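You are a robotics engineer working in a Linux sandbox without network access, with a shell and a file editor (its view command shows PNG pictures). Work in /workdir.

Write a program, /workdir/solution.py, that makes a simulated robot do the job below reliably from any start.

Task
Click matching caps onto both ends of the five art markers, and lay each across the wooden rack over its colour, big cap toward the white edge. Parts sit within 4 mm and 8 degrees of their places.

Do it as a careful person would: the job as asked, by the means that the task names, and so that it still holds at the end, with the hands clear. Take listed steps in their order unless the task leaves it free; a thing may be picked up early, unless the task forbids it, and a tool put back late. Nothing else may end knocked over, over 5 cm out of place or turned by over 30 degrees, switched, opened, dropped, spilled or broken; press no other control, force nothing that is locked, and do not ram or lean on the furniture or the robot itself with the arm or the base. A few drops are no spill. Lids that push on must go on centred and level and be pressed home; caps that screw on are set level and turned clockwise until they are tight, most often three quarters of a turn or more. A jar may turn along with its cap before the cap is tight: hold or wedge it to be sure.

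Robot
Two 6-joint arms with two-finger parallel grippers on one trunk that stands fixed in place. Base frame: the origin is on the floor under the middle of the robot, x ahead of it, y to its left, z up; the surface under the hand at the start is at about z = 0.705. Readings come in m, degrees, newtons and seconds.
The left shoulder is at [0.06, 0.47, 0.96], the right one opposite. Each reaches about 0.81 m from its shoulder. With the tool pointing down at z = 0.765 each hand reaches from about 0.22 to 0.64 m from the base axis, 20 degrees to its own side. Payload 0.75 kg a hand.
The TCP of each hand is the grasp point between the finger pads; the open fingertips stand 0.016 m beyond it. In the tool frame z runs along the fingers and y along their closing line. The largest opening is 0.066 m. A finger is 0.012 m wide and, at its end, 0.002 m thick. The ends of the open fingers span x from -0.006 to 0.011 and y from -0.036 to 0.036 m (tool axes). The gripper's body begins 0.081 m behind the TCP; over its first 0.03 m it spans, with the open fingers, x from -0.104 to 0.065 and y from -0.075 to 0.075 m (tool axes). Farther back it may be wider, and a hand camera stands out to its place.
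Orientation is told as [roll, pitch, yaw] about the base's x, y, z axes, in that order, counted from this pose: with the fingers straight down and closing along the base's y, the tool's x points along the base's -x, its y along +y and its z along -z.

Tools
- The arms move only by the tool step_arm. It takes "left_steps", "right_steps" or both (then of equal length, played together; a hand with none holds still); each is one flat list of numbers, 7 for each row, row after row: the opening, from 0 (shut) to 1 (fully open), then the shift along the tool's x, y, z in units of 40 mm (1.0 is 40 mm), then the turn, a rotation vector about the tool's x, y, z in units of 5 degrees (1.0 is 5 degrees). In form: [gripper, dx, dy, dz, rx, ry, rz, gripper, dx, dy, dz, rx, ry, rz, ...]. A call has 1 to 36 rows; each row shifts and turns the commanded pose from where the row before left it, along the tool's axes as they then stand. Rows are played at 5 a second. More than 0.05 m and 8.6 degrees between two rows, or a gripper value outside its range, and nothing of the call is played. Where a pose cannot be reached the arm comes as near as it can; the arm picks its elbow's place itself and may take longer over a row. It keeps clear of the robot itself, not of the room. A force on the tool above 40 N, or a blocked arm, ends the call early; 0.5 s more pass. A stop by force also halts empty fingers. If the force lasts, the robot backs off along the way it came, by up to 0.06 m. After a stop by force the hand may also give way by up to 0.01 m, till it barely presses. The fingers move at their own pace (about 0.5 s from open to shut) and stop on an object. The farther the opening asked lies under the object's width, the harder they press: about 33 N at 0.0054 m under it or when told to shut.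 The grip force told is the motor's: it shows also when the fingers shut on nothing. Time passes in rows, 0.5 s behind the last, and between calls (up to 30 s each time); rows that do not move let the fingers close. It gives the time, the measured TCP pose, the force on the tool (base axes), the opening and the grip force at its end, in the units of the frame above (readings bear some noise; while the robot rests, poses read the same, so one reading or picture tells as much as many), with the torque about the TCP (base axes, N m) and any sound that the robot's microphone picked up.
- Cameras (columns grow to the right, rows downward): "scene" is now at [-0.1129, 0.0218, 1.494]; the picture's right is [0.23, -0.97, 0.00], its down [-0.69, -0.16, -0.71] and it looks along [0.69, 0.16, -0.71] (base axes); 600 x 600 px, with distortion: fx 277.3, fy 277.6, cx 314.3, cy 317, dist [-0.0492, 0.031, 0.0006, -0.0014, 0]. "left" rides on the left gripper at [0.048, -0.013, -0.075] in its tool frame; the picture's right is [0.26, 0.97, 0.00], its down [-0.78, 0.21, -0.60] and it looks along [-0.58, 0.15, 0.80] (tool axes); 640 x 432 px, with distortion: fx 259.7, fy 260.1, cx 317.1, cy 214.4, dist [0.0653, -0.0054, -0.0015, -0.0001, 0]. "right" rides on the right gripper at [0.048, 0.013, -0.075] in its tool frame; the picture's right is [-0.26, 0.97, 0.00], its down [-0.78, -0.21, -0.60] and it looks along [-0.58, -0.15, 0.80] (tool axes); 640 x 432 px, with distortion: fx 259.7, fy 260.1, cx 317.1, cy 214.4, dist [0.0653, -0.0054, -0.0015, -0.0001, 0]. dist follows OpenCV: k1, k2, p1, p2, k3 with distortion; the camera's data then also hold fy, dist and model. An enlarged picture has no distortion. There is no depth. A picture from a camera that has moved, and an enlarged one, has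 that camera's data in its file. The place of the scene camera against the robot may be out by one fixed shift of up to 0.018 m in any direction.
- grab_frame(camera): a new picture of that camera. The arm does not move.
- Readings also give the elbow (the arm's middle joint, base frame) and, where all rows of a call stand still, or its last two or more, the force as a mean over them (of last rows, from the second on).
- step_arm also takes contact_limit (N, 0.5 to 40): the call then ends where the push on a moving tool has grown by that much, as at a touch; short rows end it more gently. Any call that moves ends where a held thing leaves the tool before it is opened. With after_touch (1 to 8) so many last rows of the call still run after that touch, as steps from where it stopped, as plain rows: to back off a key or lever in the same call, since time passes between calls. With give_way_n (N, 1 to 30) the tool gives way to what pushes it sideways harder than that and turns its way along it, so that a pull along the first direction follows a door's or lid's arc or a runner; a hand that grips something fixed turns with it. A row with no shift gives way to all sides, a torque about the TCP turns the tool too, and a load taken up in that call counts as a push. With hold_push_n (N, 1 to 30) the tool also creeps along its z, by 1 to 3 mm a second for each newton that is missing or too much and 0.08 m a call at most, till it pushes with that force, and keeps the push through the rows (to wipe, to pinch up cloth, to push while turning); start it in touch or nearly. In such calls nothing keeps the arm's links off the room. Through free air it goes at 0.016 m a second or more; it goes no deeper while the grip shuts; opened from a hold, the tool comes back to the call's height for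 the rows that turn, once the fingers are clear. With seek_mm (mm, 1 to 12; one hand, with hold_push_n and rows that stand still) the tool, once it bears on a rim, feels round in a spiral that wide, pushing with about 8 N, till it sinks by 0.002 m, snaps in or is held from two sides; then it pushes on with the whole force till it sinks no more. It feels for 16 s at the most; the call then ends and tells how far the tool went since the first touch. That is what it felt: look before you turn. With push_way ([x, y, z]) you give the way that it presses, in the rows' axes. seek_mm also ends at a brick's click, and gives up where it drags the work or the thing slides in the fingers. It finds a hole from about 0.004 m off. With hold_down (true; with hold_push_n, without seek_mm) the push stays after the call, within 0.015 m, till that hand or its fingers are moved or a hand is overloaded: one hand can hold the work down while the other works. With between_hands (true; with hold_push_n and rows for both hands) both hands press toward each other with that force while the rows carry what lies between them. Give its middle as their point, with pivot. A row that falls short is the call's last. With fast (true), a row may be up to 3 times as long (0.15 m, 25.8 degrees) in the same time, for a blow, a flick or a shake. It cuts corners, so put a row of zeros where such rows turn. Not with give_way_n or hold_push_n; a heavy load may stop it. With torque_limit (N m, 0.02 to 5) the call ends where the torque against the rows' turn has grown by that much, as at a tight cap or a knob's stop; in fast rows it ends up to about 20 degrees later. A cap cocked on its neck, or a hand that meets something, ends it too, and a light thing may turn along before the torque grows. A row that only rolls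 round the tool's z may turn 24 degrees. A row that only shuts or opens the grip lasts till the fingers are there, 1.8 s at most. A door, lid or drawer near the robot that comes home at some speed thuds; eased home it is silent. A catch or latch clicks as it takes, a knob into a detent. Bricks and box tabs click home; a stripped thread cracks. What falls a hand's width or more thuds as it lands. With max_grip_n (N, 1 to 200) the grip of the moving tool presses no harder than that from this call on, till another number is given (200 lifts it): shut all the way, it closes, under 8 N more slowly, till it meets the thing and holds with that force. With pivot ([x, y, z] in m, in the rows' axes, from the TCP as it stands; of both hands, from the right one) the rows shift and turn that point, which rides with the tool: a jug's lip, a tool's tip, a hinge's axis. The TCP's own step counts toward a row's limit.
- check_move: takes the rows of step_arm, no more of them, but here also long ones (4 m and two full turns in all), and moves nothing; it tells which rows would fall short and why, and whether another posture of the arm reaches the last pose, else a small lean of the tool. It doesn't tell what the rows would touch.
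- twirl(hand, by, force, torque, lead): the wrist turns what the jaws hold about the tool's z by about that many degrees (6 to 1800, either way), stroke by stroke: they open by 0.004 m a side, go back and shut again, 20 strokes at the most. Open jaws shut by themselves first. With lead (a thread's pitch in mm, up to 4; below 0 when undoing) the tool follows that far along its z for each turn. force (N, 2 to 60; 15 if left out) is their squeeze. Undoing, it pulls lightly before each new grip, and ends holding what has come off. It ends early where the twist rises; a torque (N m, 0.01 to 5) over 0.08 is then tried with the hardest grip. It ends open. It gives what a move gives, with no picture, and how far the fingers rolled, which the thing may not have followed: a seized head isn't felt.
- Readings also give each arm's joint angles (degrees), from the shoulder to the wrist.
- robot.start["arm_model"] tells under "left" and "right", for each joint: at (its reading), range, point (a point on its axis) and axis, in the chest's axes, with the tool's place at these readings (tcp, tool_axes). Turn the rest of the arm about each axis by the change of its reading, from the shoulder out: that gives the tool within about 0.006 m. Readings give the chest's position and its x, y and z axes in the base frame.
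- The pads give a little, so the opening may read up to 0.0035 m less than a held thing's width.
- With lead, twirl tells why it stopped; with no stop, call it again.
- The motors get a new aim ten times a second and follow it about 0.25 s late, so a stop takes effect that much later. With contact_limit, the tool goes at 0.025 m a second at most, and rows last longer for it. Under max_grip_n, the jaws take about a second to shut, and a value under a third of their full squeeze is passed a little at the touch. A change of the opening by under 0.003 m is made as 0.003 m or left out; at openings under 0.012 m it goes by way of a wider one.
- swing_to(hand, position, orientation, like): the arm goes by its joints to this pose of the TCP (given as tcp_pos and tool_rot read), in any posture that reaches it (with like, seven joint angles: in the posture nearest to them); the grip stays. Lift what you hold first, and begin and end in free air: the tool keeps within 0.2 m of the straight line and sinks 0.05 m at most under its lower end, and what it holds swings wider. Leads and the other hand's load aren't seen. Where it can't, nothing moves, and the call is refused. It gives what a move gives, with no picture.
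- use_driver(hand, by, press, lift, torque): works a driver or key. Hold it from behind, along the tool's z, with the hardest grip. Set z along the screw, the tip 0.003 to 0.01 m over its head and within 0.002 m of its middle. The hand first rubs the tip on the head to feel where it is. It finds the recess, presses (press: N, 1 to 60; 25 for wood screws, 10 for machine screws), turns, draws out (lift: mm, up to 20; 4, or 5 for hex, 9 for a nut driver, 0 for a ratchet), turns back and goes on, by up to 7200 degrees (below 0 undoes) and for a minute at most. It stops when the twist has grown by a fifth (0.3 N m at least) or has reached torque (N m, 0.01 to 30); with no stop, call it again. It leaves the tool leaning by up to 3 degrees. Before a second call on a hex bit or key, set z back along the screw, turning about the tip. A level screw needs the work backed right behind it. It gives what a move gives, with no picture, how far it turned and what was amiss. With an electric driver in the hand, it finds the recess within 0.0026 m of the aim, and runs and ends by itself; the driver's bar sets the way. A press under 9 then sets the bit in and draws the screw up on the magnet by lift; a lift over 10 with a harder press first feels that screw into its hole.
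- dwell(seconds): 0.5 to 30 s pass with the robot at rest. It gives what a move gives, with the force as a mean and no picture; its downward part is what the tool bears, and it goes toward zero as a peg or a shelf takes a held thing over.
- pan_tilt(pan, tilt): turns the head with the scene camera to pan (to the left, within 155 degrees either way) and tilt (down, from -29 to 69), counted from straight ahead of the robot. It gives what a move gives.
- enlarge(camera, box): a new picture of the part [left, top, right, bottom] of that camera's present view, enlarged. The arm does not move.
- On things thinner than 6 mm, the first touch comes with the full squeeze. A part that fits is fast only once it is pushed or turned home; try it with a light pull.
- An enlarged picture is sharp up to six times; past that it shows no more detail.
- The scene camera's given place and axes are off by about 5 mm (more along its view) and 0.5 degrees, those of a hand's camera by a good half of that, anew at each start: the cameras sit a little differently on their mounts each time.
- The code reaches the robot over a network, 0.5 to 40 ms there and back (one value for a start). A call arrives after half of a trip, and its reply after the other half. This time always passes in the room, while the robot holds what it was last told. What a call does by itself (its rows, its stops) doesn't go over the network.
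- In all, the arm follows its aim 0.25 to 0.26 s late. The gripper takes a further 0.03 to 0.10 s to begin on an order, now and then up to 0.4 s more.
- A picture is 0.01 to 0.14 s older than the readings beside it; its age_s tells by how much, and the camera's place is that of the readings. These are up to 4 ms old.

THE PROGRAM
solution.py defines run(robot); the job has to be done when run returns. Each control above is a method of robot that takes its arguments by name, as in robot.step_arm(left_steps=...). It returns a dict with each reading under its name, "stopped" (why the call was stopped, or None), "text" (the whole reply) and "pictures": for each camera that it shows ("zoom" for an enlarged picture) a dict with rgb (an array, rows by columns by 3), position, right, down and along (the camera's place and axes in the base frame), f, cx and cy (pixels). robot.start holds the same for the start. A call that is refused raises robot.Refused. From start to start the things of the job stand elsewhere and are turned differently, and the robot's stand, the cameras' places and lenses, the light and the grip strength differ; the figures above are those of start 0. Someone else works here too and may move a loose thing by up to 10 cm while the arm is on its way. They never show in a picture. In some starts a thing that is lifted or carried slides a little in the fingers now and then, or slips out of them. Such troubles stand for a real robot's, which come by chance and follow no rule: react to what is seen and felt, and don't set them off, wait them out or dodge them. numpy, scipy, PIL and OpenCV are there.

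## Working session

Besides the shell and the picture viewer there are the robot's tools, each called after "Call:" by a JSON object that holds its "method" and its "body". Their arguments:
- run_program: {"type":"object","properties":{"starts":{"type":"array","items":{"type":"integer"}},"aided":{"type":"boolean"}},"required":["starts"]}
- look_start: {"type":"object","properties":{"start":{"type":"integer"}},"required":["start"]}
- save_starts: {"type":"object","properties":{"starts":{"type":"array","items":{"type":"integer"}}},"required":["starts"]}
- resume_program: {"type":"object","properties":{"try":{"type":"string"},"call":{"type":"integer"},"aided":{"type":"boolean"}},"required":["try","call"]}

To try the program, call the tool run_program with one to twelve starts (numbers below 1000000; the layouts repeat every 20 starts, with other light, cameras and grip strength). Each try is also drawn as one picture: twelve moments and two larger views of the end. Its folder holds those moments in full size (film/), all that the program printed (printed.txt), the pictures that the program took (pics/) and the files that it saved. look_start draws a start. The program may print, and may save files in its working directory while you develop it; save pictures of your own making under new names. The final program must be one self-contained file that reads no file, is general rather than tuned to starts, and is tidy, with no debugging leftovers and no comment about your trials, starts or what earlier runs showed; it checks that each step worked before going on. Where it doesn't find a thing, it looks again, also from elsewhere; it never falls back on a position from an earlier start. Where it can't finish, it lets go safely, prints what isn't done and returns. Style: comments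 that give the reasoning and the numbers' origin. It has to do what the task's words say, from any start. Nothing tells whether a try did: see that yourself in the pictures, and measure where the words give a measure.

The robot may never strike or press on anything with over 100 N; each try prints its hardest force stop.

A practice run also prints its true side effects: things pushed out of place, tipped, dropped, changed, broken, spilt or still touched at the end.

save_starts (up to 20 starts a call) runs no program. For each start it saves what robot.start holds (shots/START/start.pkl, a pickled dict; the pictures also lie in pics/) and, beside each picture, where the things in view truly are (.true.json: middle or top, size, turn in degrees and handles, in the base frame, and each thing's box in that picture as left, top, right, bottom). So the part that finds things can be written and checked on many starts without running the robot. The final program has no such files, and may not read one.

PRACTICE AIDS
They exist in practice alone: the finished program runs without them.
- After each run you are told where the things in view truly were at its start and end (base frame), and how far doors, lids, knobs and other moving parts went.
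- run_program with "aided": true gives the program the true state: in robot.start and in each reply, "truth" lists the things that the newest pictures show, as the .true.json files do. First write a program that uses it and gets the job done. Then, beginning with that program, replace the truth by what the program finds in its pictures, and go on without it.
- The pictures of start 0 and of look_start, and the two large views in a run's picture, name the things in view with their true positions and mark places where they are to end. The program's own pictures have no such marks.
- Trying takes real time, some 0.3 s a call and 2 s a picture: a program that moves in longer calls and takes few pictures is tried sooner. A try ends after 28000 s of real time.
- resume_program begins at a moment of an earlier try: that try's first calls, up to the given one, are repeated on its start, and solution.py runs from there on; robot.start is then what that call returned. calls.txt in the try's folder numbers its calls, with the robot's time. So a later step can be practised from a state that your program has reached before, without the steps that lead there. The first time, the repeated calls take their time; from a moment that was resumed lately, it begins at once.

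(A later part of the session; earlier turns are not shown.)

```bash
cd /workdir && sed -n 860,1280p sol.py
```

```text
            raise Trouble('out of reach')
        way = {arm: np.clip((q - arm.q) / (0.12 * DEG), -1, 1) for arm, q in goals.items()}
        self.drive({arm: arm.q + arm.lead(arm.q, way[arm]) for arm in goals},
                   {arm: q + arm.lead(q, way[arm]) for arm, q in goals.items()}, **options)
        for arm, q in goals.items():
            arm.adapt(q - arm.q, way[arm])
            if norm(between(arm.tcp, arm.chain(q)[0]) / UNITS / np.repeat([35, 20], 3)) > 1:
                arm.aim = arm.q + arm.lead(arm.q)
                raise Trouble(f'the {arm.side} hand has not arrived')

    def move(self, hands, **options):
        self.go({arm: arm.solve(H) for arm, H in hands.items()}, **options)

    def travel(self, hands):
        """A long move, which begins by lifting whatever hangs low."""
        low = {arm: arm.raised(CLEAR + 0.015 - arm.lowest()) for arm in hands if arm.lowest() < CLEAR}
        if low:
            self.go(low)
        for arm, H in hands.items():
            if arm.holds and arm.holds.slack and norm(between(arm.hand(), H)[3:]) > 60 * DEG:
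                self.turn_level(arm, H)
        self.move(hands, rest=1)
        for arm in hands:
            self.anchor(arm)

    def turn_level(self, arm, H):
        """Turn a marker with a loose cap high up, where the wrist is bent enough to keep it level all the way round."""
        for end in (arm.hand(), H):
            self.move({arm: min((hand_at(shift(0.38, y * arm.outward, 0.94) @ heading(end @ arm.grip), arm.grip, 0) for y in (0.2, 0.35)),
                                key=lambda H: self.strain(arm, H))})

    def relax(self):
        self.drive({arm: arm.q + arm.lead(arm.q) for arm in self.arms}, speed=8 * MM, rest=1)

    def correct(self, arms, miss):
        """One small step of the arms that takes the weighted miss(joint angles) toward zero."""
        q = np.concatenate([arm.q for arm in arms])
        ease, step = np.tile(Arm.EASE, len(arms)), np.zeros(len(q))
        J = jacobian(lambda x: miss(*x.reshape(-1, 6)), q)
        for _ in range(2):
            step -= np.linalg.solve(J.T @ J + np.diag(ease ** -2), J.T @ miss(*(q + step).reshape(-1, 6)))
        self.go(dict(zip(arms, (q + step).reshape(-1, 6))), speed=4 * MM, rest=1)

    def settle(self, arm, H, tolerance, tries=6):
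        scale = np.r_[0.2 * MM * np.array(tolerance), [0.6 * DEG] * 3]
        for _ in range(tries):
            miss = between(H, arm.hand())
            if norm(miss[:3] / MM / tolerance) < 1 and norm(miss[3:]) < 1.5 * DEG:
                break
            q = arm.solve(H)
            if q is None or abs(q[1] - arm.q[1]) > 0.6 * DEG:
                self.go({arm: q}, speed=8 * MM, rest=1)
            else:
                self.correct([arm], lambda q: between(H, arm.hand(q)) / scale)
        trace('settle', arm, _, between(H, arm.hand()))
        if norm(between(H, arm.hand())[:3] / MM / np.add(tolerance, 3)) > 1:
            raise Trouble(f'the {arm.side} hand does not get to its place')

    def jaws(self, arm, opening):
        arm.opening = opening
        self.drive({arm: arm.aim}, rest=2)

    def withdraw(self, arm):
        """Draw the fingers back between their own line and straight up, in steps, so that a late joint drags nothing."""
        H = arm.hand()
        for way in (5, 12, 25, 60):
            q = arm.solve(shift(*unit(UP - 3 * H[:3, 2]) * way * MM) @ H)
            self.go({arm: arm.raised(way / 2 * MM) if q is None else q}, speed=max(5, way / 3) * MM, rest=1)

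    def let_go(self, arm):
        arm.holds = None
        self.jaws(arm, RELEASE)
        self.withdraw(arm)

    def aside(self, arm):
        """Where a hand is out of the other's way and out of the head's view: with a load, still over the mat."""
        if not arm.holds:
            return shift(0.3, 0.5 * arm.outward, 0.95) @ DOWN
        H = arm.hand()
        spot = shift(np.clip(H[0, 3], 0.33, 0.42), 0.24 * arm.outward, max(CLEAR + 0.02 + H[2, 3] - arm.lowest(), 0.8))
        return min((spot @ turn(z=yaw * DEG) @ pose(H[:3, :3]) for yaw in range(-90, 91, 15)),
                   key=lambda H: self.strain(arm, H) + self.winding(arm, H))

    def make_room(self, *arms):
        far = {arm: H for arm in arms for H in [self.aside(arm)] if norm(H[:3, 3] - arm.hand()[:3, 3]) > 0.04}
        if far:
            self.travel(far)

    # ------------------------------------------------------------ looking

    def picture(self, camera, middle=None, size=None):
        """A plain picture, or an enlarged square about a direction (both as tangents of the view angle)."""
        if middle is None:
            reply = self.ask('grab_frame', camera=camera)
        else:
            plain = self.plain[camera]
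            size = round(size * plain['f'])
            corner = np.multiply(middle, plain['f']) + [plain['cx'], plain['cy']] - size / 2
            left, top = np.clip(corner, 0, np.array(plain['rgb'].shape[1::-1]) - size).astype(int).tolist()
            reply = self.ask('enlarge', camera=camera, box=[left, top, left + size, top + size])
        picture, = reply['pictures'].values()
        trace('picture', self, camera, picture, reply)
        return picture

    def wrist_view(self, arm):
        view = View(self.picture(arm.side), arm.side)
        if not arm.knows_fingers and not arm.holds:
            fit = Fit([(view, lambda eye: finger_edges(arm.width), None)], lambda x: [inv(arm.eye) @ twist(x)],
                      [4 * MM] * 3 + [0.15 * DEG] * 3, [16, 8, 4, 2])
            trace('fingers', arm.side, fit.hits, fit.tried, fit.x / UNITS)
            if fit.hits[0] > 0.6 * fit.tried[0]:
                arm.eye, arm.knows_fingers = inv(twist(fit.x)) @ arm.eye, True
        return view

    def close_up(self, point):
        X = apply(inv(self.head), point)
        return View(self.picture('scene', X[:2] / X[2], 0.36), 'scene')

    def overview(self):
        """Three enlarged pictures of the table, joined into one."""
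        f, centre, joined = 1250, np.array([850, 250]), np.zeros((600, 1700, 3), np.uint8)
        for across in (-0.44, 0.44, 0):
            tile = self.picture('scene', (across, 0.04), 0.48)
            scale = f / tile['f']
            cv2.warpAffine(tile['rgb'], np.c_[scale * np.eye(2), centre - scale * np.array([tile['cx'], tile['cy']])],
                           joined.shape[1::-1], joined, cv2.INTER_CUBIC, cv2.BORDER_TRANSPARENT)
        return View({**tile, 'rgb': joined, 'f': f, 'cx': centre[0], 'cy': centre[1]}, 'scene')

    def first_look(self):
        """Find the parts, and by them correct the head camera's pose and mark out the mat."""
        for pan, tilt in ((0, 53), (8, 50), (-8, 56)):
            self.call('pan_tilt', pan=pan, tilt=tilt)
            view = self.overview()
            self.head = view.pose
            plan = Plan(view, self.head)
            for thing in self.loose():
                self.locate(thing, view, plan)
            if len(self.lying()) > 8:
                self.level(view)
                parts = np.vstack([apply(thing.pose, thing.axis(2)) for thing in self.lying() if thing is not self.rack])
                self.mat = parts.min(0), parts.max(0)
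                return
        raise Trouble('the markers and caps cannot be made out')

    def survey(self):
        self.make_room(*self.arms)
        view = self.overview()
        plan = Plan(view, self.head)
        for thing in self.loose():
            if thing.kind == 'marker' and thing.colour in self.rack.has:
                thing.pose, thing.play = self.rack.pose @ slot(thing.colour), ON_MAT
            self.locate(thing, view, plan)
            gone = {kind for kind in thing.slack if thing.seen and not thing.wears(kind, view, self.head)}
            thing.has, thing.slack = thing.has - gone, thing.slack - gone
        if self.rack.seen:
            self.rack.has = {marker.colour for marker in self.markers if self.misfit(marker) < 3}

    def locate(self, thing, view, plan):
        """Confirm a thing where it was, or else search the whole table for it."""
        eye, found = self.camera(view.camera), []
        others = [other for other in self.lying() if other is not thing and (thing.kind in END or other.kind == thing.kind)]

        def rated(at, reaches, bonus=0):
            if thing is self.rack:
                level, tipped = (thing.match(view, eye, stance, reaches, ON_MAT) for stance in stances(at))
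                trace('stances', round(level[0], 2), round(tipped[0], 2))
                share, at = tipped if tipped[0] > level[0] + 0.08 else level
            else:
                share, at = thing.match(view, eye, at, reaches, thing.play)
            taken = any(other.distance(at[None, :3, 3]) < MM for other in others if other.colour in (None, thing.colour))
            missed = view.camera == 'scene' and thing.missed is not None and norm(at[:3, 3] - thing.missed) < 4 * MM
            return share + bonus - 0.25 * (taken or missed), at
        if thing.pose is not None:
            found.append(rated(thing.pose, (8, 4, 3), 0.05))
        if not found or found[0][0] < GOOD[thing.kind]:
            flips = (0, np.pi) if thing.kind == 'marker' else (0,)
            found += [rated(at @ turn(z=flip), (10, 5, 3)) for at in plan.guesses(thing) for flip in flips]
        share, at = max(found, key=first, default=(0, None))
        thing.seen = share > ENOUGH[thing.kind]
        trace('locate', self, thing, [f[0] for f in found], at)
        if thing.seen:
            if thing.pose is not None and norm(between(thing.pose, at) / [8, 8, 20, 90, 20, 20] / UNITS) > 1:
                thing.mouth_seen, thing.play = False, thing.play if thing is self.rack else ADRIFT
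            thing.pose, thing.missed = at, None

    def search(self, thing):
        """Look for what the head doesn't see with the cameras of the empty hands."""
        for arm in self.arms:
            for x, y in ((0.22, 0.25), (0.4, 0.3), (0.4, 0.12), (0.25, 0.05), (0.4, -0.05)):
                H = shift(x, y * arm.outward, 0.84) @ DOWN
                if not (thing.seen or arm.holds) and self.strain(arm, H) < 5:
                    arm.opening = FULL_OPEN
                    self.travel({arm: H})
                    view = self.wrist_view(arm)
                    self.observe([view], [arm])
                    self.locate(thing, view, Plan(view, self.camera(arm.side)))
            self.make_room(arm)
        return thing.seen

    def level(self, view):
        """Correct the head camera's height and lean by the known sizes of what lies on the level mat."""
        things = self.lying()
        shapes, owners = zip(*[(shape, i) for i, thing in enumerate(things) for shape in thing.shapes(view)])

        def poses(x):
            head = pose(rot([x[0], x[1], 0]) @ self.head[:3, :3], self.head[:3, 3] + UP * x[2])
            return head, [thing.pose @ twist(d) for thing, d in zip(things, x[3:].reshape(-1, 6))]

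        def place(x):
            head, at = poses(x)
            return [inv(head) @ at[i] for i in owners]
        play = [np.maximum(ON_MAT, 5 * SEARCH)] * len(things)
        fit = Fit(shapes, place, np.r_[0.5 * DEG, 0.5 * DEG, 12 * MM, np.ravel(play)], (5, 3, 3))
        trace('level', fit.x[:3] / [DEG, DEG, MM], np.sqrt(np.diag(fit.cov))[:3] / [DEG, DEG, MM], np.round(fit.hits / fit.tried, 2))
        self.head, at = poses(fit.x)
        for thing, T in zip(things, at):
            thing.pose = T

    def camera(self, name):
        if name == 'scene':
            return self.head
        arm = self.arms[SIDES.index(name)]
        return arm.hand() @ arm.eye

    def rough_offset(self, arm, view, cov):
        """Of many possible errors of the hand, the one that lays most coloured spots on their colour."""
        errors = np.random.default_rng(0).multivariate_normal(np.zeros(6), cov, 4000)
        score = -0.05 * np.sum(errors @ np.linalg.inv(cov) * errors, 1)
        for colour in HUE:
            spots = [apply(thing.pose, np.array([x, y, 0]) * MM)
                     for thing in self.lying() for x, y, paint, sign in thing.spots() if paint == colour and sign > 0]
            X = apply(inv(arm.hand()), np.reshape(spots, (-1, 3)))
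            X = X[(apply(inv(arm.eye), X)[:, 2] > 0.05) & (norm(X) < 0.3)]
            if len(X):
                X = apply(inv(arm.eye), X - errors[:, None, :3] - np.cross(errors[:, None, 3:], X))
                uv = view.pixel(X)
                glow = cv2.GaussianBlur(np.clip(view.colour(colour) / 0.4, 0, 1), (0, 0), 5)
                score += np.sum(sample(glow, uv) * view.inside(uv), 1)
        return errors[score.argmax()]

    def find_grip(self, arm, view):
        """Things slide in the fingers: try the grip from several starts, and change to one that fits clearly better."""
        def attempt(slide, pitch):
            grip = nudged(arm.grip, [slide * MM, 0, 0, pitch * DEG, 0])
            fit = Fit(arm.holds.shapes(view), lambda x: [inv(arm.eye) @ nudged(grip, x)], IN_HAND, (10, 5, 3))
            return fit.hits[0], nudged(grip, fit.x)
        hits, grip = max((attempt(*start) for start in product((-14, -7, 0, 7, 14), (-12, 0, 12))), key=first)
        if hits > 1.15 * attempt(0, 0)[0] + 5:
            trace('slid', str(arm.holds), hits, attempt(0, 0)[0], between(arm.grip, grip) / UNITS)
            arm.grip = grip

    def observe(self, views, arms, lying=True):
        """Fit hands, what they hold and what lies about to pictures of one moment."""
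        for arm, view in zip(arms, views):
            if arm.holds and lying:
                self.find_grip(arm, view)
        doubts = {arm: arm.doubt() for arm in arms}
        hands = {arm: arm.hand() for arm in arms}
        holder = {arm.holds: arm for arm in arms if arm.holds}
        shapes, owners = [], []
        for view in views:
            for thing in self.lying() * lying + list(holder):
                at = hands[holder[thing]] @ holder[thing].grip if thing in holder else thing.pose
                X = apply(inv(self.camera(view.camera)) @ at, thing.axis())
                if view.inside(view.pixel(X[X[:, 2] > 0.03])).any() and (view.camera == 'scene' or norm(X).min() < 0.35):
                    for shape in thing.shapes(view):
                        shapes.append(shape)
                        owners.append(thing)
        if not shapes:
            return {}, {}
        blocks = {arm: doubts[arm][1] for arm in arms}
        for thing in owners:
            blocks[thing] = np.diag((IN_HAND if thing in holder else thing.play) ** 2)
        ends = np.cumsum([len(b) for b in blocks.values()])
        part = {key: slice(end - len(b), end) for (key, b), end in zip(blocks.items(), ends)}

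        def poses(x):
            at = {arm: hands[arm] @ twist(x[part[arm]]) for arm in arms}
            for thing in dict.fromkeys(owners):
                d = x[part[thing]]
                at[thing] = at[holder[thing]] @ nudged(holder[thing].grip, d) if thing in holder else thing.pose @ twist(d)
            return at

        def place(x):
            at = poses(x)
            eyes = {'scene': inv(self.head), **{arm.side: inv(at[arm] @ arm.eye) for arm in arms}}
            return [eyes[shape[0].camera] @ at[thing] for shape, thing in zip(shapes, owners)]
        guess, reaches = np.zeros(ends[-1]), (12, 8, 5, 3)
        if len(views) == 1 and np.trace(blocks[arms[0]][:3, :3]) > (6 * MM) ** 2:
            guess[:6] = self.rough_offset(arms[0], views[0], blocks[arms[0]])
            reaches = (16,) + reaches
        fit = Fit(shapes, place, block_diag(*blocks.values()), reaches, guess)
        for arm in arms:
            arm.learn(*doubts[arm], fit.x[part[arm]], fit.cov[part[arm], part[arm]])
            if arm.holds in part:
                arm.grip = nudged(arm.grip, fit.x[part[arm.holds]])
        trace('observe', fit, part, shapes, owners)
        own = {thing: np.array([owner is thing for owner in owners]) for thing in owners}
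        return poses(fit.x), {thing: fit.hits[k].sum() / max(fit.tried[k].sum(), 30) for thing, k in own.items()}

    def sight(self, arm, thing):
        """Where a lying thing is, by the wrist camera."""
        view = self.wrist_view(arm)
        at, share = self.observe([view], [arm])
        eye = self.camera(arm.side)
        if thing.play is ADRIFT:
            ray = thing.pose[:3, 3] - self.head[:3, 3]
            heights = MAT + (REST[thing.kind] + np.array([-9, 0, 8, 16])) * MM - thing.pose[2, 3]
            share[thing], at[thing] = max((thing.match(view, eye, shift(*ray * h / ray[2]) @ thing.pose, (12, 8, 5, 3), ADRIFT)
                                           for h in heights), key=first)
            if share[thing] > CLOSE[thing.kind]:
                thing.pose = at[thing]
        trace('sight', str(thing), round(share.get(thing, 0), 2), thing in at and between(thing.pose, at[thing]) / UNITS)
        for cap in self.caps.values():
            if share.get(cap, 0) > 0.6 and cap is not arm.holds and not cap.mouth_seen:
                cap.find_mouth(view, inv(eye) @ at[cap])
        if share.get(thing, 0) < CLOSE[thing.kind]:
            thing.missed = thing.pose[:3, 3]
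            raise Trouble(f'the {thing} is not where it was')
        return at[thing]

    # ------------------------------------------------------------ planning

    def strain(self, arm, H, opening=None, target=None):
        """How awkward a hand pose is: about 1 is fine, over 10 isn't to be tried."""
        q = arm.solve(H, exact=False)
        if q is None or q[2] < 27 * DEG or arm.room(q) < 2.5 * DEG:
            return np.inf
        strain = (max(46 - q[2] / DEG, 0) ** 2 / 100 + max(15 - arm.room(q) / DEG, 0) ** 2 / 50
                  + max((TRUNK_GAP - trunk_gap(arm.chain(q)[0])) / MM, 0) ** 2 / 25)
        if opening is not None:
            points = apply(H, hand_points(opening))
            near = [thing.distance(points) for thing in self.lying()
                    if thing is not target and norm(thing.pose[:3, 3] - H[:3, 3]) < 0.25]
            gap = min(near + [points[-len(BODY):, 2].min() - MAT - 15 * MM]) / MM
            strain += max(4 - gap, 0) ** 2 / 4
        return strain

    def winding(self, arm, H):
        """A small cost for the turning of the joints on the way to a pose."""
        q = arm.solve(H, exact=False)
        return 0 if q is None else np.sum(((q - arm.q) / (90 * DEG)) ** 2)

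    def grasps(self, arm, thing):
        """Ways to take a lying thing, as (strain, grip, roll). A finished marker may also be taken by a cap."""
        parts = [thing.kind] + (list(END) if len(thing.has - thing.slack) == 2 else [])
        found = []
        for part, way, tilt in product(parts, (1, -1) if thing.kind == 'marker' else (1,), np.arange(-35, 36, 5) * DEG):
            options = []
            for roll in np.arange(-30, 31, 5) * DEG:
                grip = grip_for(part, way, tilt, roll)
                grip = grip if part == thing.kind else marker_in(part, grip)
                strain = self.strain(arm, hand_at(thing.pose, grip, roll), 2 * RADIUS[part] + 10, thing)
                options.append((strain + (tilt / (25 * DEG)) ** 2 + (roll / (13 * DEG)) ** 2 + (part != thing.kind) * (2 - way), grip, roll))
            found.append(min(options, key=first))
        return sorted(found, key=first)

    def berth(self, arm, place, grip, target=None):
        """The easiest roll for laying a held thing at a place, as (strain, roll)."""
        return min((self.strain(arm, hand_at(place, grip, roll), RELEASE, target) + (roll / (15 * DEG)) ** 2, roll)
                   for roll in np.arange(-30, 31, 5) * DEG)

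    def effort(self, arm, H):
        """Strain of a pose for pushing: a straight elbow's friction would read as a great force and stop the arm."""
        q = arm.solve(H, exact=False)
        return np.inf if q is None else self.strain(arm, H) + max(75 - q[2] / DEG, 0) ** 2 / 150

    def places(self):
        """Spots and headings all over the part of the mat that the things came from."""
        low, high = self.mat
        for x, y, yaw in product(np.linspace(low[0], high[0], 9), np.linspace(low[1], high[1], 31), range(0, 360, 30)):
            yield shift(x, y, MAT) @ turn(z=yaw * DEG)

    def room_for(self, points):
        """How far some points are from all that lies about, or lay there when it was last seen."""
        return min(thing.distance(points) for thing in self.loose() if thing.pose is not None)

    def raising(self, marker, low):
        """The easiest way to stand the marker in the left hand upright where the right can press on it:
        its poses on the way, the left hand's roll, and the right hand's lean and spin.
        A loose lower cap would fall off in the air, so then the marker rises with that cap close to the mat."""
        left, right = self.arms
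        rises, options = np.arange(10 if low in marker.slack else 50, 91, 20) * DEG, []
        for place in self.places():
            stages = [standing(place, low, rise) for rise in rises]
            gap = self.room_for(apply(stages[0], marker.axis(15))) / MM
            for roll in np.array([-30, 0, 30] if gap > 14 else []) * DEG:
                hands = [hand_at(at, left.grip, roll) for at in stages]
                if self.strain(left, hands[-1]) < HARD:
                    top = place[:3, 3] + UP * 2 * sum(HALF.values()) * MM
                    strain, *stance = min((self.effort(right, poke(top, hands[-1], lean, spin)) + lean / (15 * DEG), lean, spin)
                                          for lean, spin in product((15 * DEG, 30 * DEG), (-90 * DEG, 90 * DEG)))
                    if strain < HARD:
                        strain += max(self.strain(left, H, 2 * RADIUS['marker']) for H in hands) + max(30 - gap, 0) ** 2 / 100
                        options.append((strain + (roll / (30 * DEG)) ** 2, stages, roll, stance))
        strain, *plan = min(options, key=first, default=[np.inf])
        trace('raising', len(options), round(strain, 1), plan and (plan[0][-1][:3, 3], plan[0][0][:2, 0] * -END[low], plan[1] / DEG, np.array(plan[2]) / DEG))
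        if strain > 2 * HARD:
            raise Trouble(f'there is no room to stand the {marker} up')
        return plan

    # ------------------------------------------------------------ handling

    def peek(self, arm, thing):
        """Look at a thing and its neighbours from beyond one end; at a cap, until it is clear which end is open."""
        def strain(H):
            return self.strain(arm, H) + 10 * (1 + H[2, 2])
        stations = [min((hand_at(thing.pose, grip_for(thing.kind, way, tilt * DEG), roll * DEG) @ shift(z=-0.1)
                         for roll in range(-40, 41, 10)), key=strain) for way in (1, -1) for tilt in (-20, -35)]
        arm.opening = FULL_OPEN
        for H in sorted(stations, key=strain):
            if strain(H) < np.inf:
                self.travel({arm: H})
                self.sight(arm, thing)
                if thing.mouth_seen or thing.kind == 'marker':
                    return
        raise Trouble(f'the {thing} cannot be seen well enough')

    def pick(self, arm, thing, grip, roll):
        arm.opening = 2 * RADIUS[thing.kind] + 10
        above = hand_at(thing.pose, grip, roll) @ shift(z=-0.035)
```

```bash
cd /workdir && sed -n 1280,1700p sol.py
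```

```text
        above = hand_at(thing.pose, grip, roll) @ shift(z=-0.035)
        self.travel({arm: shift(z=0.02) @ above @ shift(z=-0.02)})
        self.move({arm: above}, rest=1)
        H = hand_at(self.sight(arm, thing), grip, roll)
        self.move({arm: H @ shift(z=-8 * MM)}, speed=10 * MM)
        self.settle(arm, H, (1.5, 2, 0.8))
        arm.holds, arm.grip = thing, grip
        if thing.kind == 'marker':
            self.rack.has.discard(thing.colour)
        self.jaws(arm, 0)
        self.move({arm: shift(z=0.015) @ H}, speed=6 * MM, rest=1)
        self.move({arm: shift(z=0.07) @ H}, speed=15 * MM, rest=1)
        self.observe([self.wrist_view(arm)], [arm])

    def hover(self, arm, place, roll):
        self.make_room(self.other(arm))
        self.travel({arm: hand_at(shift(z=0.065) @ place, arm.grip, roll)})

    def put(self, arm, place, roll, drop):
        """Let a thing go from just above its place, so that the hand doesn't press on what is below."""
        self.move({arm: hand_at(shift(z=(drop + 10) * MM) @ place, arm.grip, roll)}, speed=12 * MM, rest=1)
        self.settle(arm, hand_at(shift(z=(drop + 4) * MM) @ place, arm.grip, roll), (1.5, 1.5, 3))
        self.settle(arm, hand_at(shift(z=drop * MM) @ place, arm.grip, roll), (1, 1.5, 1.5), 4)
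        arm.holds.pose, arm.holds.play, arm.holds.missed = place, ON_MAT, None
        self.let_go(arm)

    def lay_down(self, arm):
        """Lay what a hand holds on a free spot of the mat that suits whoever needs it next."""
        thing, (low, high), options = arm.holds, self.mat, []
        taker = self.right if thing.kind in END else self.left if len(thing.has) < 2 or thing.slack else self.other(arm)
        grip = footing(thing)[1] if self.to_squeeze(thing) else grip_for(thing.kind, 1, 0)
        for place in self.places():
            place = shift(z=REST[thing.kind] * MM) @ place
            points = apply(place, thing.axis(15))
            if np.maximum(low - points, points - high)[:, :2].max() < 10 * MM and (gap := self.room_for(points)) > 14 * MM:
                now, later = self.strain(arm, hand_at(place, arm.grip, 0)) / 4, self.strain(taker, hand_at(place, grip, 0)) / 4
                options.append((min(now, 5) + min(later, HARD) + max(35 - gap / MM, 0) ** 2 / 100
                                + norm(place[:3, 3] - arm.hand()[:3, 3]), place))
        strain, roll, place = min(((rank + strain, roll, place) for rank, place in sorted(options, key=first)[:30]
                                   for strain, roll in [self.berth(arm, place, arm.grip)]), key=first, default=(np.inf, 0, 0))
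        trace('lay_down', str(thing), len(options), strain, roll / DEG, strain < np.inf and (place[:3, 3], place[:2, 0]))
        if strain == np.inf:
            raise Trouble(f'there is no room to lay the {thing} down')
        self.hover(arm, place, roll)
        self.move({arm: hand_at(shift(z=0.035) @ place, arm.grip, roll)}, rest=1)
        self.observe([self.wrist_view(arm)], [arm])
        self.put(arm, place, roll, 1)
        self.make_room(arm)

    def empty_hands(self):
        for arm in self.arms:
            if arm.holds:
                self.lay_down(arm)

    def find_slot(self, arm, low, place):
        """Look at the rack from just above a slot, or with the hand leant where that hides the slot."""
        patch = apply(place, np.array([[-PATCH_X, 0, -SEATED], [PATCH_X, 0, -SEATED]]) * MM)
        floor = apply(low, arm.outline())[:, 2].min()
        leant = [low @ turn(y=lean * DEG) for lean in (-35, -20, 15, 30, 45)]
        stations = [low] + [shift(z=max(0.025, floor - apply(H, arm.outline())[:, 2].min())) @ H for H in leant]

        def cost(H):
            return self.strain(arm, H) / 4 + 20 * (not arm.sees(H, patch)) + norm(between(low, H)[3:])
        for H in sorted(stations, key=cost)[:3]:
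            if cost(H) < np.inf:
                self.move({arm: H}, rest=1)
                with suppress(Trouble):
                    return self.sight(arm, self.rack) @ slot(arm.holds.colour)
        raise Trouble('the rack is not where it was')

    def shelve(self, arm):
        marker = arm.holds
        place = self.rack.pose @ slot(marker.colour)
        strain, roll = self.berth(arm, place, arm.grip)
        trace('shelve', arm.side, strain, roll / DEG)
        if strain > HARD:
            self.lay_down(arm)
            raise Trouble(f'the {marker} cannot be put on the rack with this grasp')
        self.hover(arm, place, roll)
        low = hand_at(shift(z=0.035) @ place, arm.grip, roll)
        place = self.find_slot(arm, low, place)
        if norm(between(low, arm.hand())[3:]) > 10 * DEG:
            self.move({arm: hand_at(shift(z=0.035) @ place, arm.grip, roll)}, speed=15 * MM, rest=1)
            self.observe([self.wrist_view(arm)], [arm])
        self.rack.has.add(marker.colour)
        marker.shelved += 1
        self.put(arm, place, roll, 2.5)

    # ------------------------------------------------------------ capping

    def offset(self, left=None, right=None):
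        """The cap's mouth against the marker's end: gap to home, two shifts and two tilts."""
        kind = self.right.holds.kind
        end = self.left.hand(left) @ self.left.grip @ seat(kind)
        mouth = inv(end) @ self.right.hand(right) @ self.right.grip @ shift(HALF[kind] * MM)
        return np.r_[mouth[:3, 3], -mouth[1:3, 0]]

    def advance(self, gap, stray=1.8):
        """Bring the cap onto the marker's axis at this gap (mm); tell whether it got there."""
        scale = np.array([0.3 * MM, 0.1 * MM, 0.1 * MM, 0.2 * DEG, 0.2 * DEG])
        for _ in range(4):
            self.correct(self.arms, lambda left, right: (self.offset(left, right) - [gap * MM, 0, 0, 0, 0]) / scale)
            off = self.offset() / MM
            self.gap = off[0]
            trace('advance', gap, off[:3], self.offset()[3:] / DEG)
            if abs(off[0] - gap) < 2.5 and norm(off[1:3]) < stray:
                return True
        return off[0] - gap < 4

    def watch(self, afresh=False):
        """Measure cap against marker in three pictures. After a long move, what lies about first gives each hand's lean."""
        end = self.left.hand() @ self.left.grip @ seat(self.right.holds.kind)
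        views = [self.wrist_view(arm) for arm in self.arms] + [self.close_up(end[:3, 3])]
        if afresh:
            self.observe(views, self.arms)
            trace('stage', self.offset()[:3] / MM, self.offset()[3:] / DEG)
        for arm in self.arms:
            arm.loosen((2.5 if afresh else 1) * MM)
        self.observe(views, self.arms, lying=False)
        self.gap = self.offset()[0] / MM
        trace('watch', self.offset()[:3] / MM, self.offset()[3:] / DEG)

    def meet(self):
        """Bring marker and cap into line in the air, the hands rolled apart, where both arms can push well."""
        kind, options = self.right.holds.kind, []
        for x, y, yaw in product((0.39, 0.36, 0.33, 0.3), (0, -0.04, 0.04), range(-30, 31, 10)):
            end = shift(x, y, 0.8) @ turn(z=yaw * DEG)
            cap = end @ turn(x=45 * DEG) @ shift((NIB[kind] + 25 + HALF[kind]) * MM) @ turn(z=np.pi)
            hands = {self.left: end @ turn(x=-48 * DEG) @ inv(seat(kind)) @ inv(self.left.grip), self.right: cap @ inv(self.right.grip)}
            cost = sum(self.effort(arm, H) for arm, H in hands.items()) + ((x - 0.39) / 0.08) ** 2 + (y / 0.06) ** 2 + (yaw / 12) ** 2
            options.append((cost, hands))
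        _, hands = min(options, key=first)
        trace('meet', round(_, 1))
        self.travel({arm: shift(0, 0.07 * arm.outward, 0.02) @ H for arm, H in hands.items()})
        self.move(hands, speed=12 * MM, rest=1)
        for arm, H in hands.items():
            self.settle(arm, H, (4, 4, 4))
        if not any(marker.has for marker in self.markers):
            self.watch(afresh=True)
        self.advance(NIB[kind] + 15, 4)

    def slide_on(self):
        kind = self.right.holds.kind
        self.advance(NIB[kind] + 7)
        self.watch(afresh=True)
        self.advance(NIB[kind] + 4, 1.2)
        for gaps in (np.linspace(NIB[kind] + 1, NIB[kind] - 5, 3), np.linspace(NIB[kind] - 6, GUIDE[kind], 5)):
            if not all(self.advance(gap) for gap in gaps):
                return False
            self.watch()
        return True

    def draw_off(self):
        for gap in np.linspace(self.offset()[0] / MM, NIB[self.right.holds.kind] + 7, 4)[1:]:
            self.advance(gap, 4)

    def push(self, arm, point, force):
        """The change of an arm's aim that makes it push with this force at this point, by the joints' springs."""
        return arm.chain(arm.q)[1].T @ np.r_[force, np.cross(point - arm.hand()[:3, 3], force)] / arm.STIFFNESS

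    def press(self):
        """Push cap and marker together, ever harder, until they click or slide. Tell whether the cap is at its seat."""
        end, seated = self.left.hand() @ self.left.grip @ seat(self.right.holds.kind), None
        for force, more in zip(FORCES, np.diff(FORCES, prepend=0)):
            self.drive({arm: arm.aim + self.push(arm, end[:3, 3], end[:3, 0] * more * arm.outward) for arm in self.arms},
                       speed=3 * MM, rest=1)
            self.gap = self.offset()[0] / MM
            trace('press', force, self.offset()[:3] / MM, self.offset()[3:] / DEG, self.reply['left_contact_force'], self.reply['right_contact_force'])
            if seated is None and force >= 12:
                seated = self.gap
            if self.snaps or (seated is not None and (seated > 4 or self.gap < seated - 3.5)):
                break
        self.relax()
        return self.snaps or seated < 4

    def click(self):
        """Put the cap in the right hand on the marker in the left. Both hands then hold the marker."""
        left, right = self.arms
        marker, cap = left.holds, right.holds
        self.meet()
        self.snaps = 0
        for _ in range(4):
            try:
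                if (self.gap < GUIDE[cap.kind] + 3 or self.slide_on()) and self.press():
                    break
                self.draw_off()
            except Trouble as trouble:
                print(trouble)
                if self.snaps or not (left.holds and right.holds):
                    break
                self.gap = self.offset()[0] / MM
        trace('clicked', str(cap), self.snaps, round(self.gap, 1))
        if self.snaps or (left.holds and self.gap < (NIB[cap.kind] if right.holds else GUIDE[cap.kind])):
            marker.has.add(cap.kind)
            if not self.snaps:
                marker.slack.add(cap.kind)
            if right.holds:
                right.holds, right.grip = marker, marker_in(cap.kind, right.grip)
            return
        if left.holds and right.holds:
            cap.mouth_seen = False
            self.recover()
            self.empty_hands()
        raise Trouble(f'the {cap} has not gone on')

    def press_down(self, marker, low, stance):
        """Push ever harder on the upright marker's top with the right hand's shut fingertips, until its loose caps click."""
        left, right = self.arms
        high, = set(END) - {low}

        def top():
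            return (left.hand() @ left.grip @ face(high))[:3, 3]

        def above(gap):
            return poke(top() + UP * gap * MM, left.hand(), *stance)
        right.opening = 0
        self.travel({right: above(60)})
        self.observe([self.wrist_view(right)], [right])
        for gap in (35, 14):
            self.settle(right, above(gap), (2, 2, 3))
            for arm in self.arms:
                arm.loosen(MM)
            self.observe([self.wrist_view(arm) for arm in self.arms], self.arms)
        for gap in (6, 1):
            self.settle(right, above(gap), (1.2, 1.2, 2))
        aim = top()
        try:
            for more in np.diff(FORCES, prepend=0):
                tip = apply(right.hand(), TIP)
                stray = (tip - aim) / MM
                trace('poke', more, stray, (top() - aim) / MM, self.reply['left_contact_force'], self.reply['right_contact_force'])
                if self.snaps >= len(marker.slack) or norm(stray / [7, 7, 14]) > 1:
                    break
                self.drive({right: right.aim + self.push(right, tip, np.r_[-0.3 * stray[:2], -more])}, speed=3 * MM, rest=1)
        finally:
            self.relax()
            self.withdraw(right)

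    def squeeze(self, marker):
        """Click home caps that are too stiff for the fingers' friction: stand the marker on the mat and press on its top."""
        left, right = self.arms
        low, grip = footing(marker)
        strain, roll = self.berth(left, marker.pose, grip, marker)
        trace('squeeze', str(marker), low, strain, roll / DEG)
        if strain > HARD:
            arm = min(self.arms, key=lambda arm: self.grasps(arm, marker)[0][0])
            self.fetch(arm, marker)
            return self.lay_down(arm)
        if marker.play is ADRIFT:
            self.peek(left, marker)
        self.pick(left, marker, grip, roll)
        self.snaps, marker.squeezed = 0, marker.squeezed + 1
        stages, roll, stance = self.raising(marker, low)

        def hand(at, height):
            return shift(z=height * MM) @ hand_at(at, left.grip, roll)
        self.travel({left: hand(stages[0], 60)})
        self.observe([self.wrist_view(left)], [left])
        for at in stages:
            self.move({left: hand(at, 6)}, speed=10 * MM, rest=1)
        for _ in range(3):
            with suppress(Trouble):
                self.observe([self.wrist_view(left), self.close_up(stages[-1][:3, 3])], [left])
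                self.settle(left, hand(stages[-1], 0), (3, 3, 1.5))
                self.press_down(marker, low, stance)
            self.make_room(right)
            if self.snaps >= len(marker.slack):
                marker.slack = set()
                break
        for at in stages[::-1]:
            self.move({left: hand(at, 8)}, speed=10 * MM, rest=1)

    # ------------------------------------------------------------ the job

    def fetch(self, arm, thing, later=lambda grip: 0):
        """Pick a thing up with the grasp that is easiest now and later."""
        self.make_room(self.other(arm))
        if not arm.knows_fingers or thing.play is ADRIFT or (thing.kind in END and not thing.mouth_seen):
            self.peek(arm, thing)
        strain, grip, roll = min(((now + min(later(grip), HARD), grip, roll) for now, grip, roll in self.grasps(arm, thing)), key=first)
        trace('plan', str(thing), arm.side, round(strain, 1), 'tilt', round(np.arcsin(grip[2, 0]) / DEG), 'way', round(grip[0, 0]), 'roll', round(roll / DEG))
        if strain == np.inf:
            raise Trouble(f'the {thing} is out of reach')
        self.pick(arm, thing, grip, roll)

    def relay(self, arm, thing):
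        """Where the other arm reaches a thing much better, let it bring the thing over. Tell whether it did."""
        helper, strain = self.other(arm), self.grasps(arm, thing)[0][0]
        if strain < 12 or strain < self.grasps(helper, thing)[0][0] + 8:
            return False
        self.empty_hands()
        self.fetch(helper, thing)
        self.lay_down(helper)
        return True

    def finish(self, marker):
        """Take one marker from whatever state it is in to the rack."""
        left, right = self.arms
        caps = [self.caps[kind, marker.colour] for kind in END if kind not in marker.has]
        for thing in [self.rack, marker] + caps:
            if thing in self.loose() and not thing.seen and not self.search(thing):
                marker.rounds += 2
                self.empty_hands()
                raise Trouble(f'the {thing} is nowhere to be seen')
        for arm, needs in ((left, [marker]), (right, caps or [marker])):
            if arm.holds and arm.holds not in needs:
                return self.lay_down(arm)
            if caps and any(self.relay(arm, thing) for thing in needs if thing is not arm.holds):
                return
        if self.to_squeeze(marker):
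            if left.holds or right.holds:
                return self.empty_hands()
            self.squeeze(marker)
            if not left.holds:
                return
        place = self.rack.pose @ slot(marker.colour)

        def by_barrel(arm, grip):
            return self.berth(arm, place, grip, marker)[0]

        def by_cap(cap, grip):
            return HANDOVER + by_barrel(right, marker_in(cap.kind, grip))
        if not (caps or left.holds or right.holds):
            arm = min(self.arms, key=lambda arm: min(now + min(by_barrel(arm, grip), HARD) for now, grip, _ in self.grasps(arm, marker)))
            self.fetch(arm, marker, lambda grip: by_barrel(arm, grip))
        if caps and not right.holds:
            for cap in caps:
                if not cap.mouth_seen:
                    self.make_room(left)
                    self.peek(right, cap)
        ease = {cap: np.inf if cap is right.holds else min(now + by_cap(cap, grip) for now, grip, _ in self.grasps(right, cap))
                for cap in caps}
        caps.sort(key=lambda cap: (cap is not right.holds, -ease[cap]))
        if caps and not left.holds:
            self.fetch(left, marker, lambda grip: min(by_barrel(left, grip), ease[caps[-1]]))
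        for cap in caps:
            stay = by_barrel(left, left.grip) if cap is caps[-1] else 0
            if not right.holds:
                self.fetch(right, cap, lambda grip: min(stay, by_cap(cap, grip)) if stay > HANDOVER else 0)
            self.click()
            if not (left.holds and right.holds):
                raise Trouble(f'one hand has lost the {marker}')
            self.let_go(left if stay > HANDOVER + by_barrel(right, right.grip) and not marker.slack else right)
        if self.to_squeeze(marker):
            return self.lay_down(left)
        self.shelve(left if left.holds else right)

    def recover(self):
        """Bring both hands up into free air, and make the robot's aim known again by an absolute move."""
        if self.left.holds and self.left.holds is self.right.holds:
            self.let_go(self.right)
        for arm in self.arms:
            if not arm.holds and arm.lowest() < 0.82:
                self.jaws(arm, RELEASE)
                self.withdraw(arm)
        self.make_room(*self.arms)
        for arm in self.arms:
            arm.aim = arm.q + arm.lead(arm.q)
            self.anchor(arm)

    def todo(self):
        return [marker for marker in self.markers if self.misfit(marker) > 1]

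    def begin(self):
        for arm in self.arms:
            self.swing(arm, arm.solve(self.aside(arm)))
        self.first_look()

    def work(self):
        shaken = False
        for _ in range(6 * ROUNDS):
            try:
                if shaken:
                    self.recover()
                shaken = False
                self.survey()
                trace('checkpoint', self)
                todo = [marker for marker in self.todo() if marker.rounds < ROUNDS]
                if not todo:
                    return
                marker = max(todo, key=self.urgency)
                marker.rounds += 1
                self.finish(marker)
            except (Trouble, self.robot.Refused, np.linalg.LinAlgError) as trouble:
                print(f'{trouble}: looking again')
                shaken = True

    def stop(self):
        for _ in range(3):
            with suppress(Trouble, self.robot.Refused):
                if self.left.holds or self.right.holds:
                    self.recover()
                    self.empty_hands()
                return self.make_room(*self.arms)

    def report(self):
        for marker in self.markers:
            faults = [f'its {kind} cap is not on' for kind in END if kind not in marker.has]
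            faults += [f'its {kind} cap was not heard to click' for kind in marker.slack]
            faults += ['it is not in its place on the rack'] * (marker in self.todo())
            print(f'{marker}: ' + ('not done: ' + ', '.join(faults) if faults else 'done'))

    def urgency(self, marker):
        """What is in hand comes first, then the far slots, so that the arm never leans over a marker that is done."""
        held = any(arm.holds and arm.holds.colour == marker.colour for arm in self.arms)
        return held, -(marker.rounds // 5), norm((self.rack.pose @ slot(marker.colour))[:3, 3] - self.left.points[1]) if self.rack.seen else 0


def run(robot):
    job = Job(robot)
    try:
        job.begin()
        job.work()
    except (Trouble, robot.Refused) as trouble:
        print(trouble)
    job.stop()
    job.report()
```

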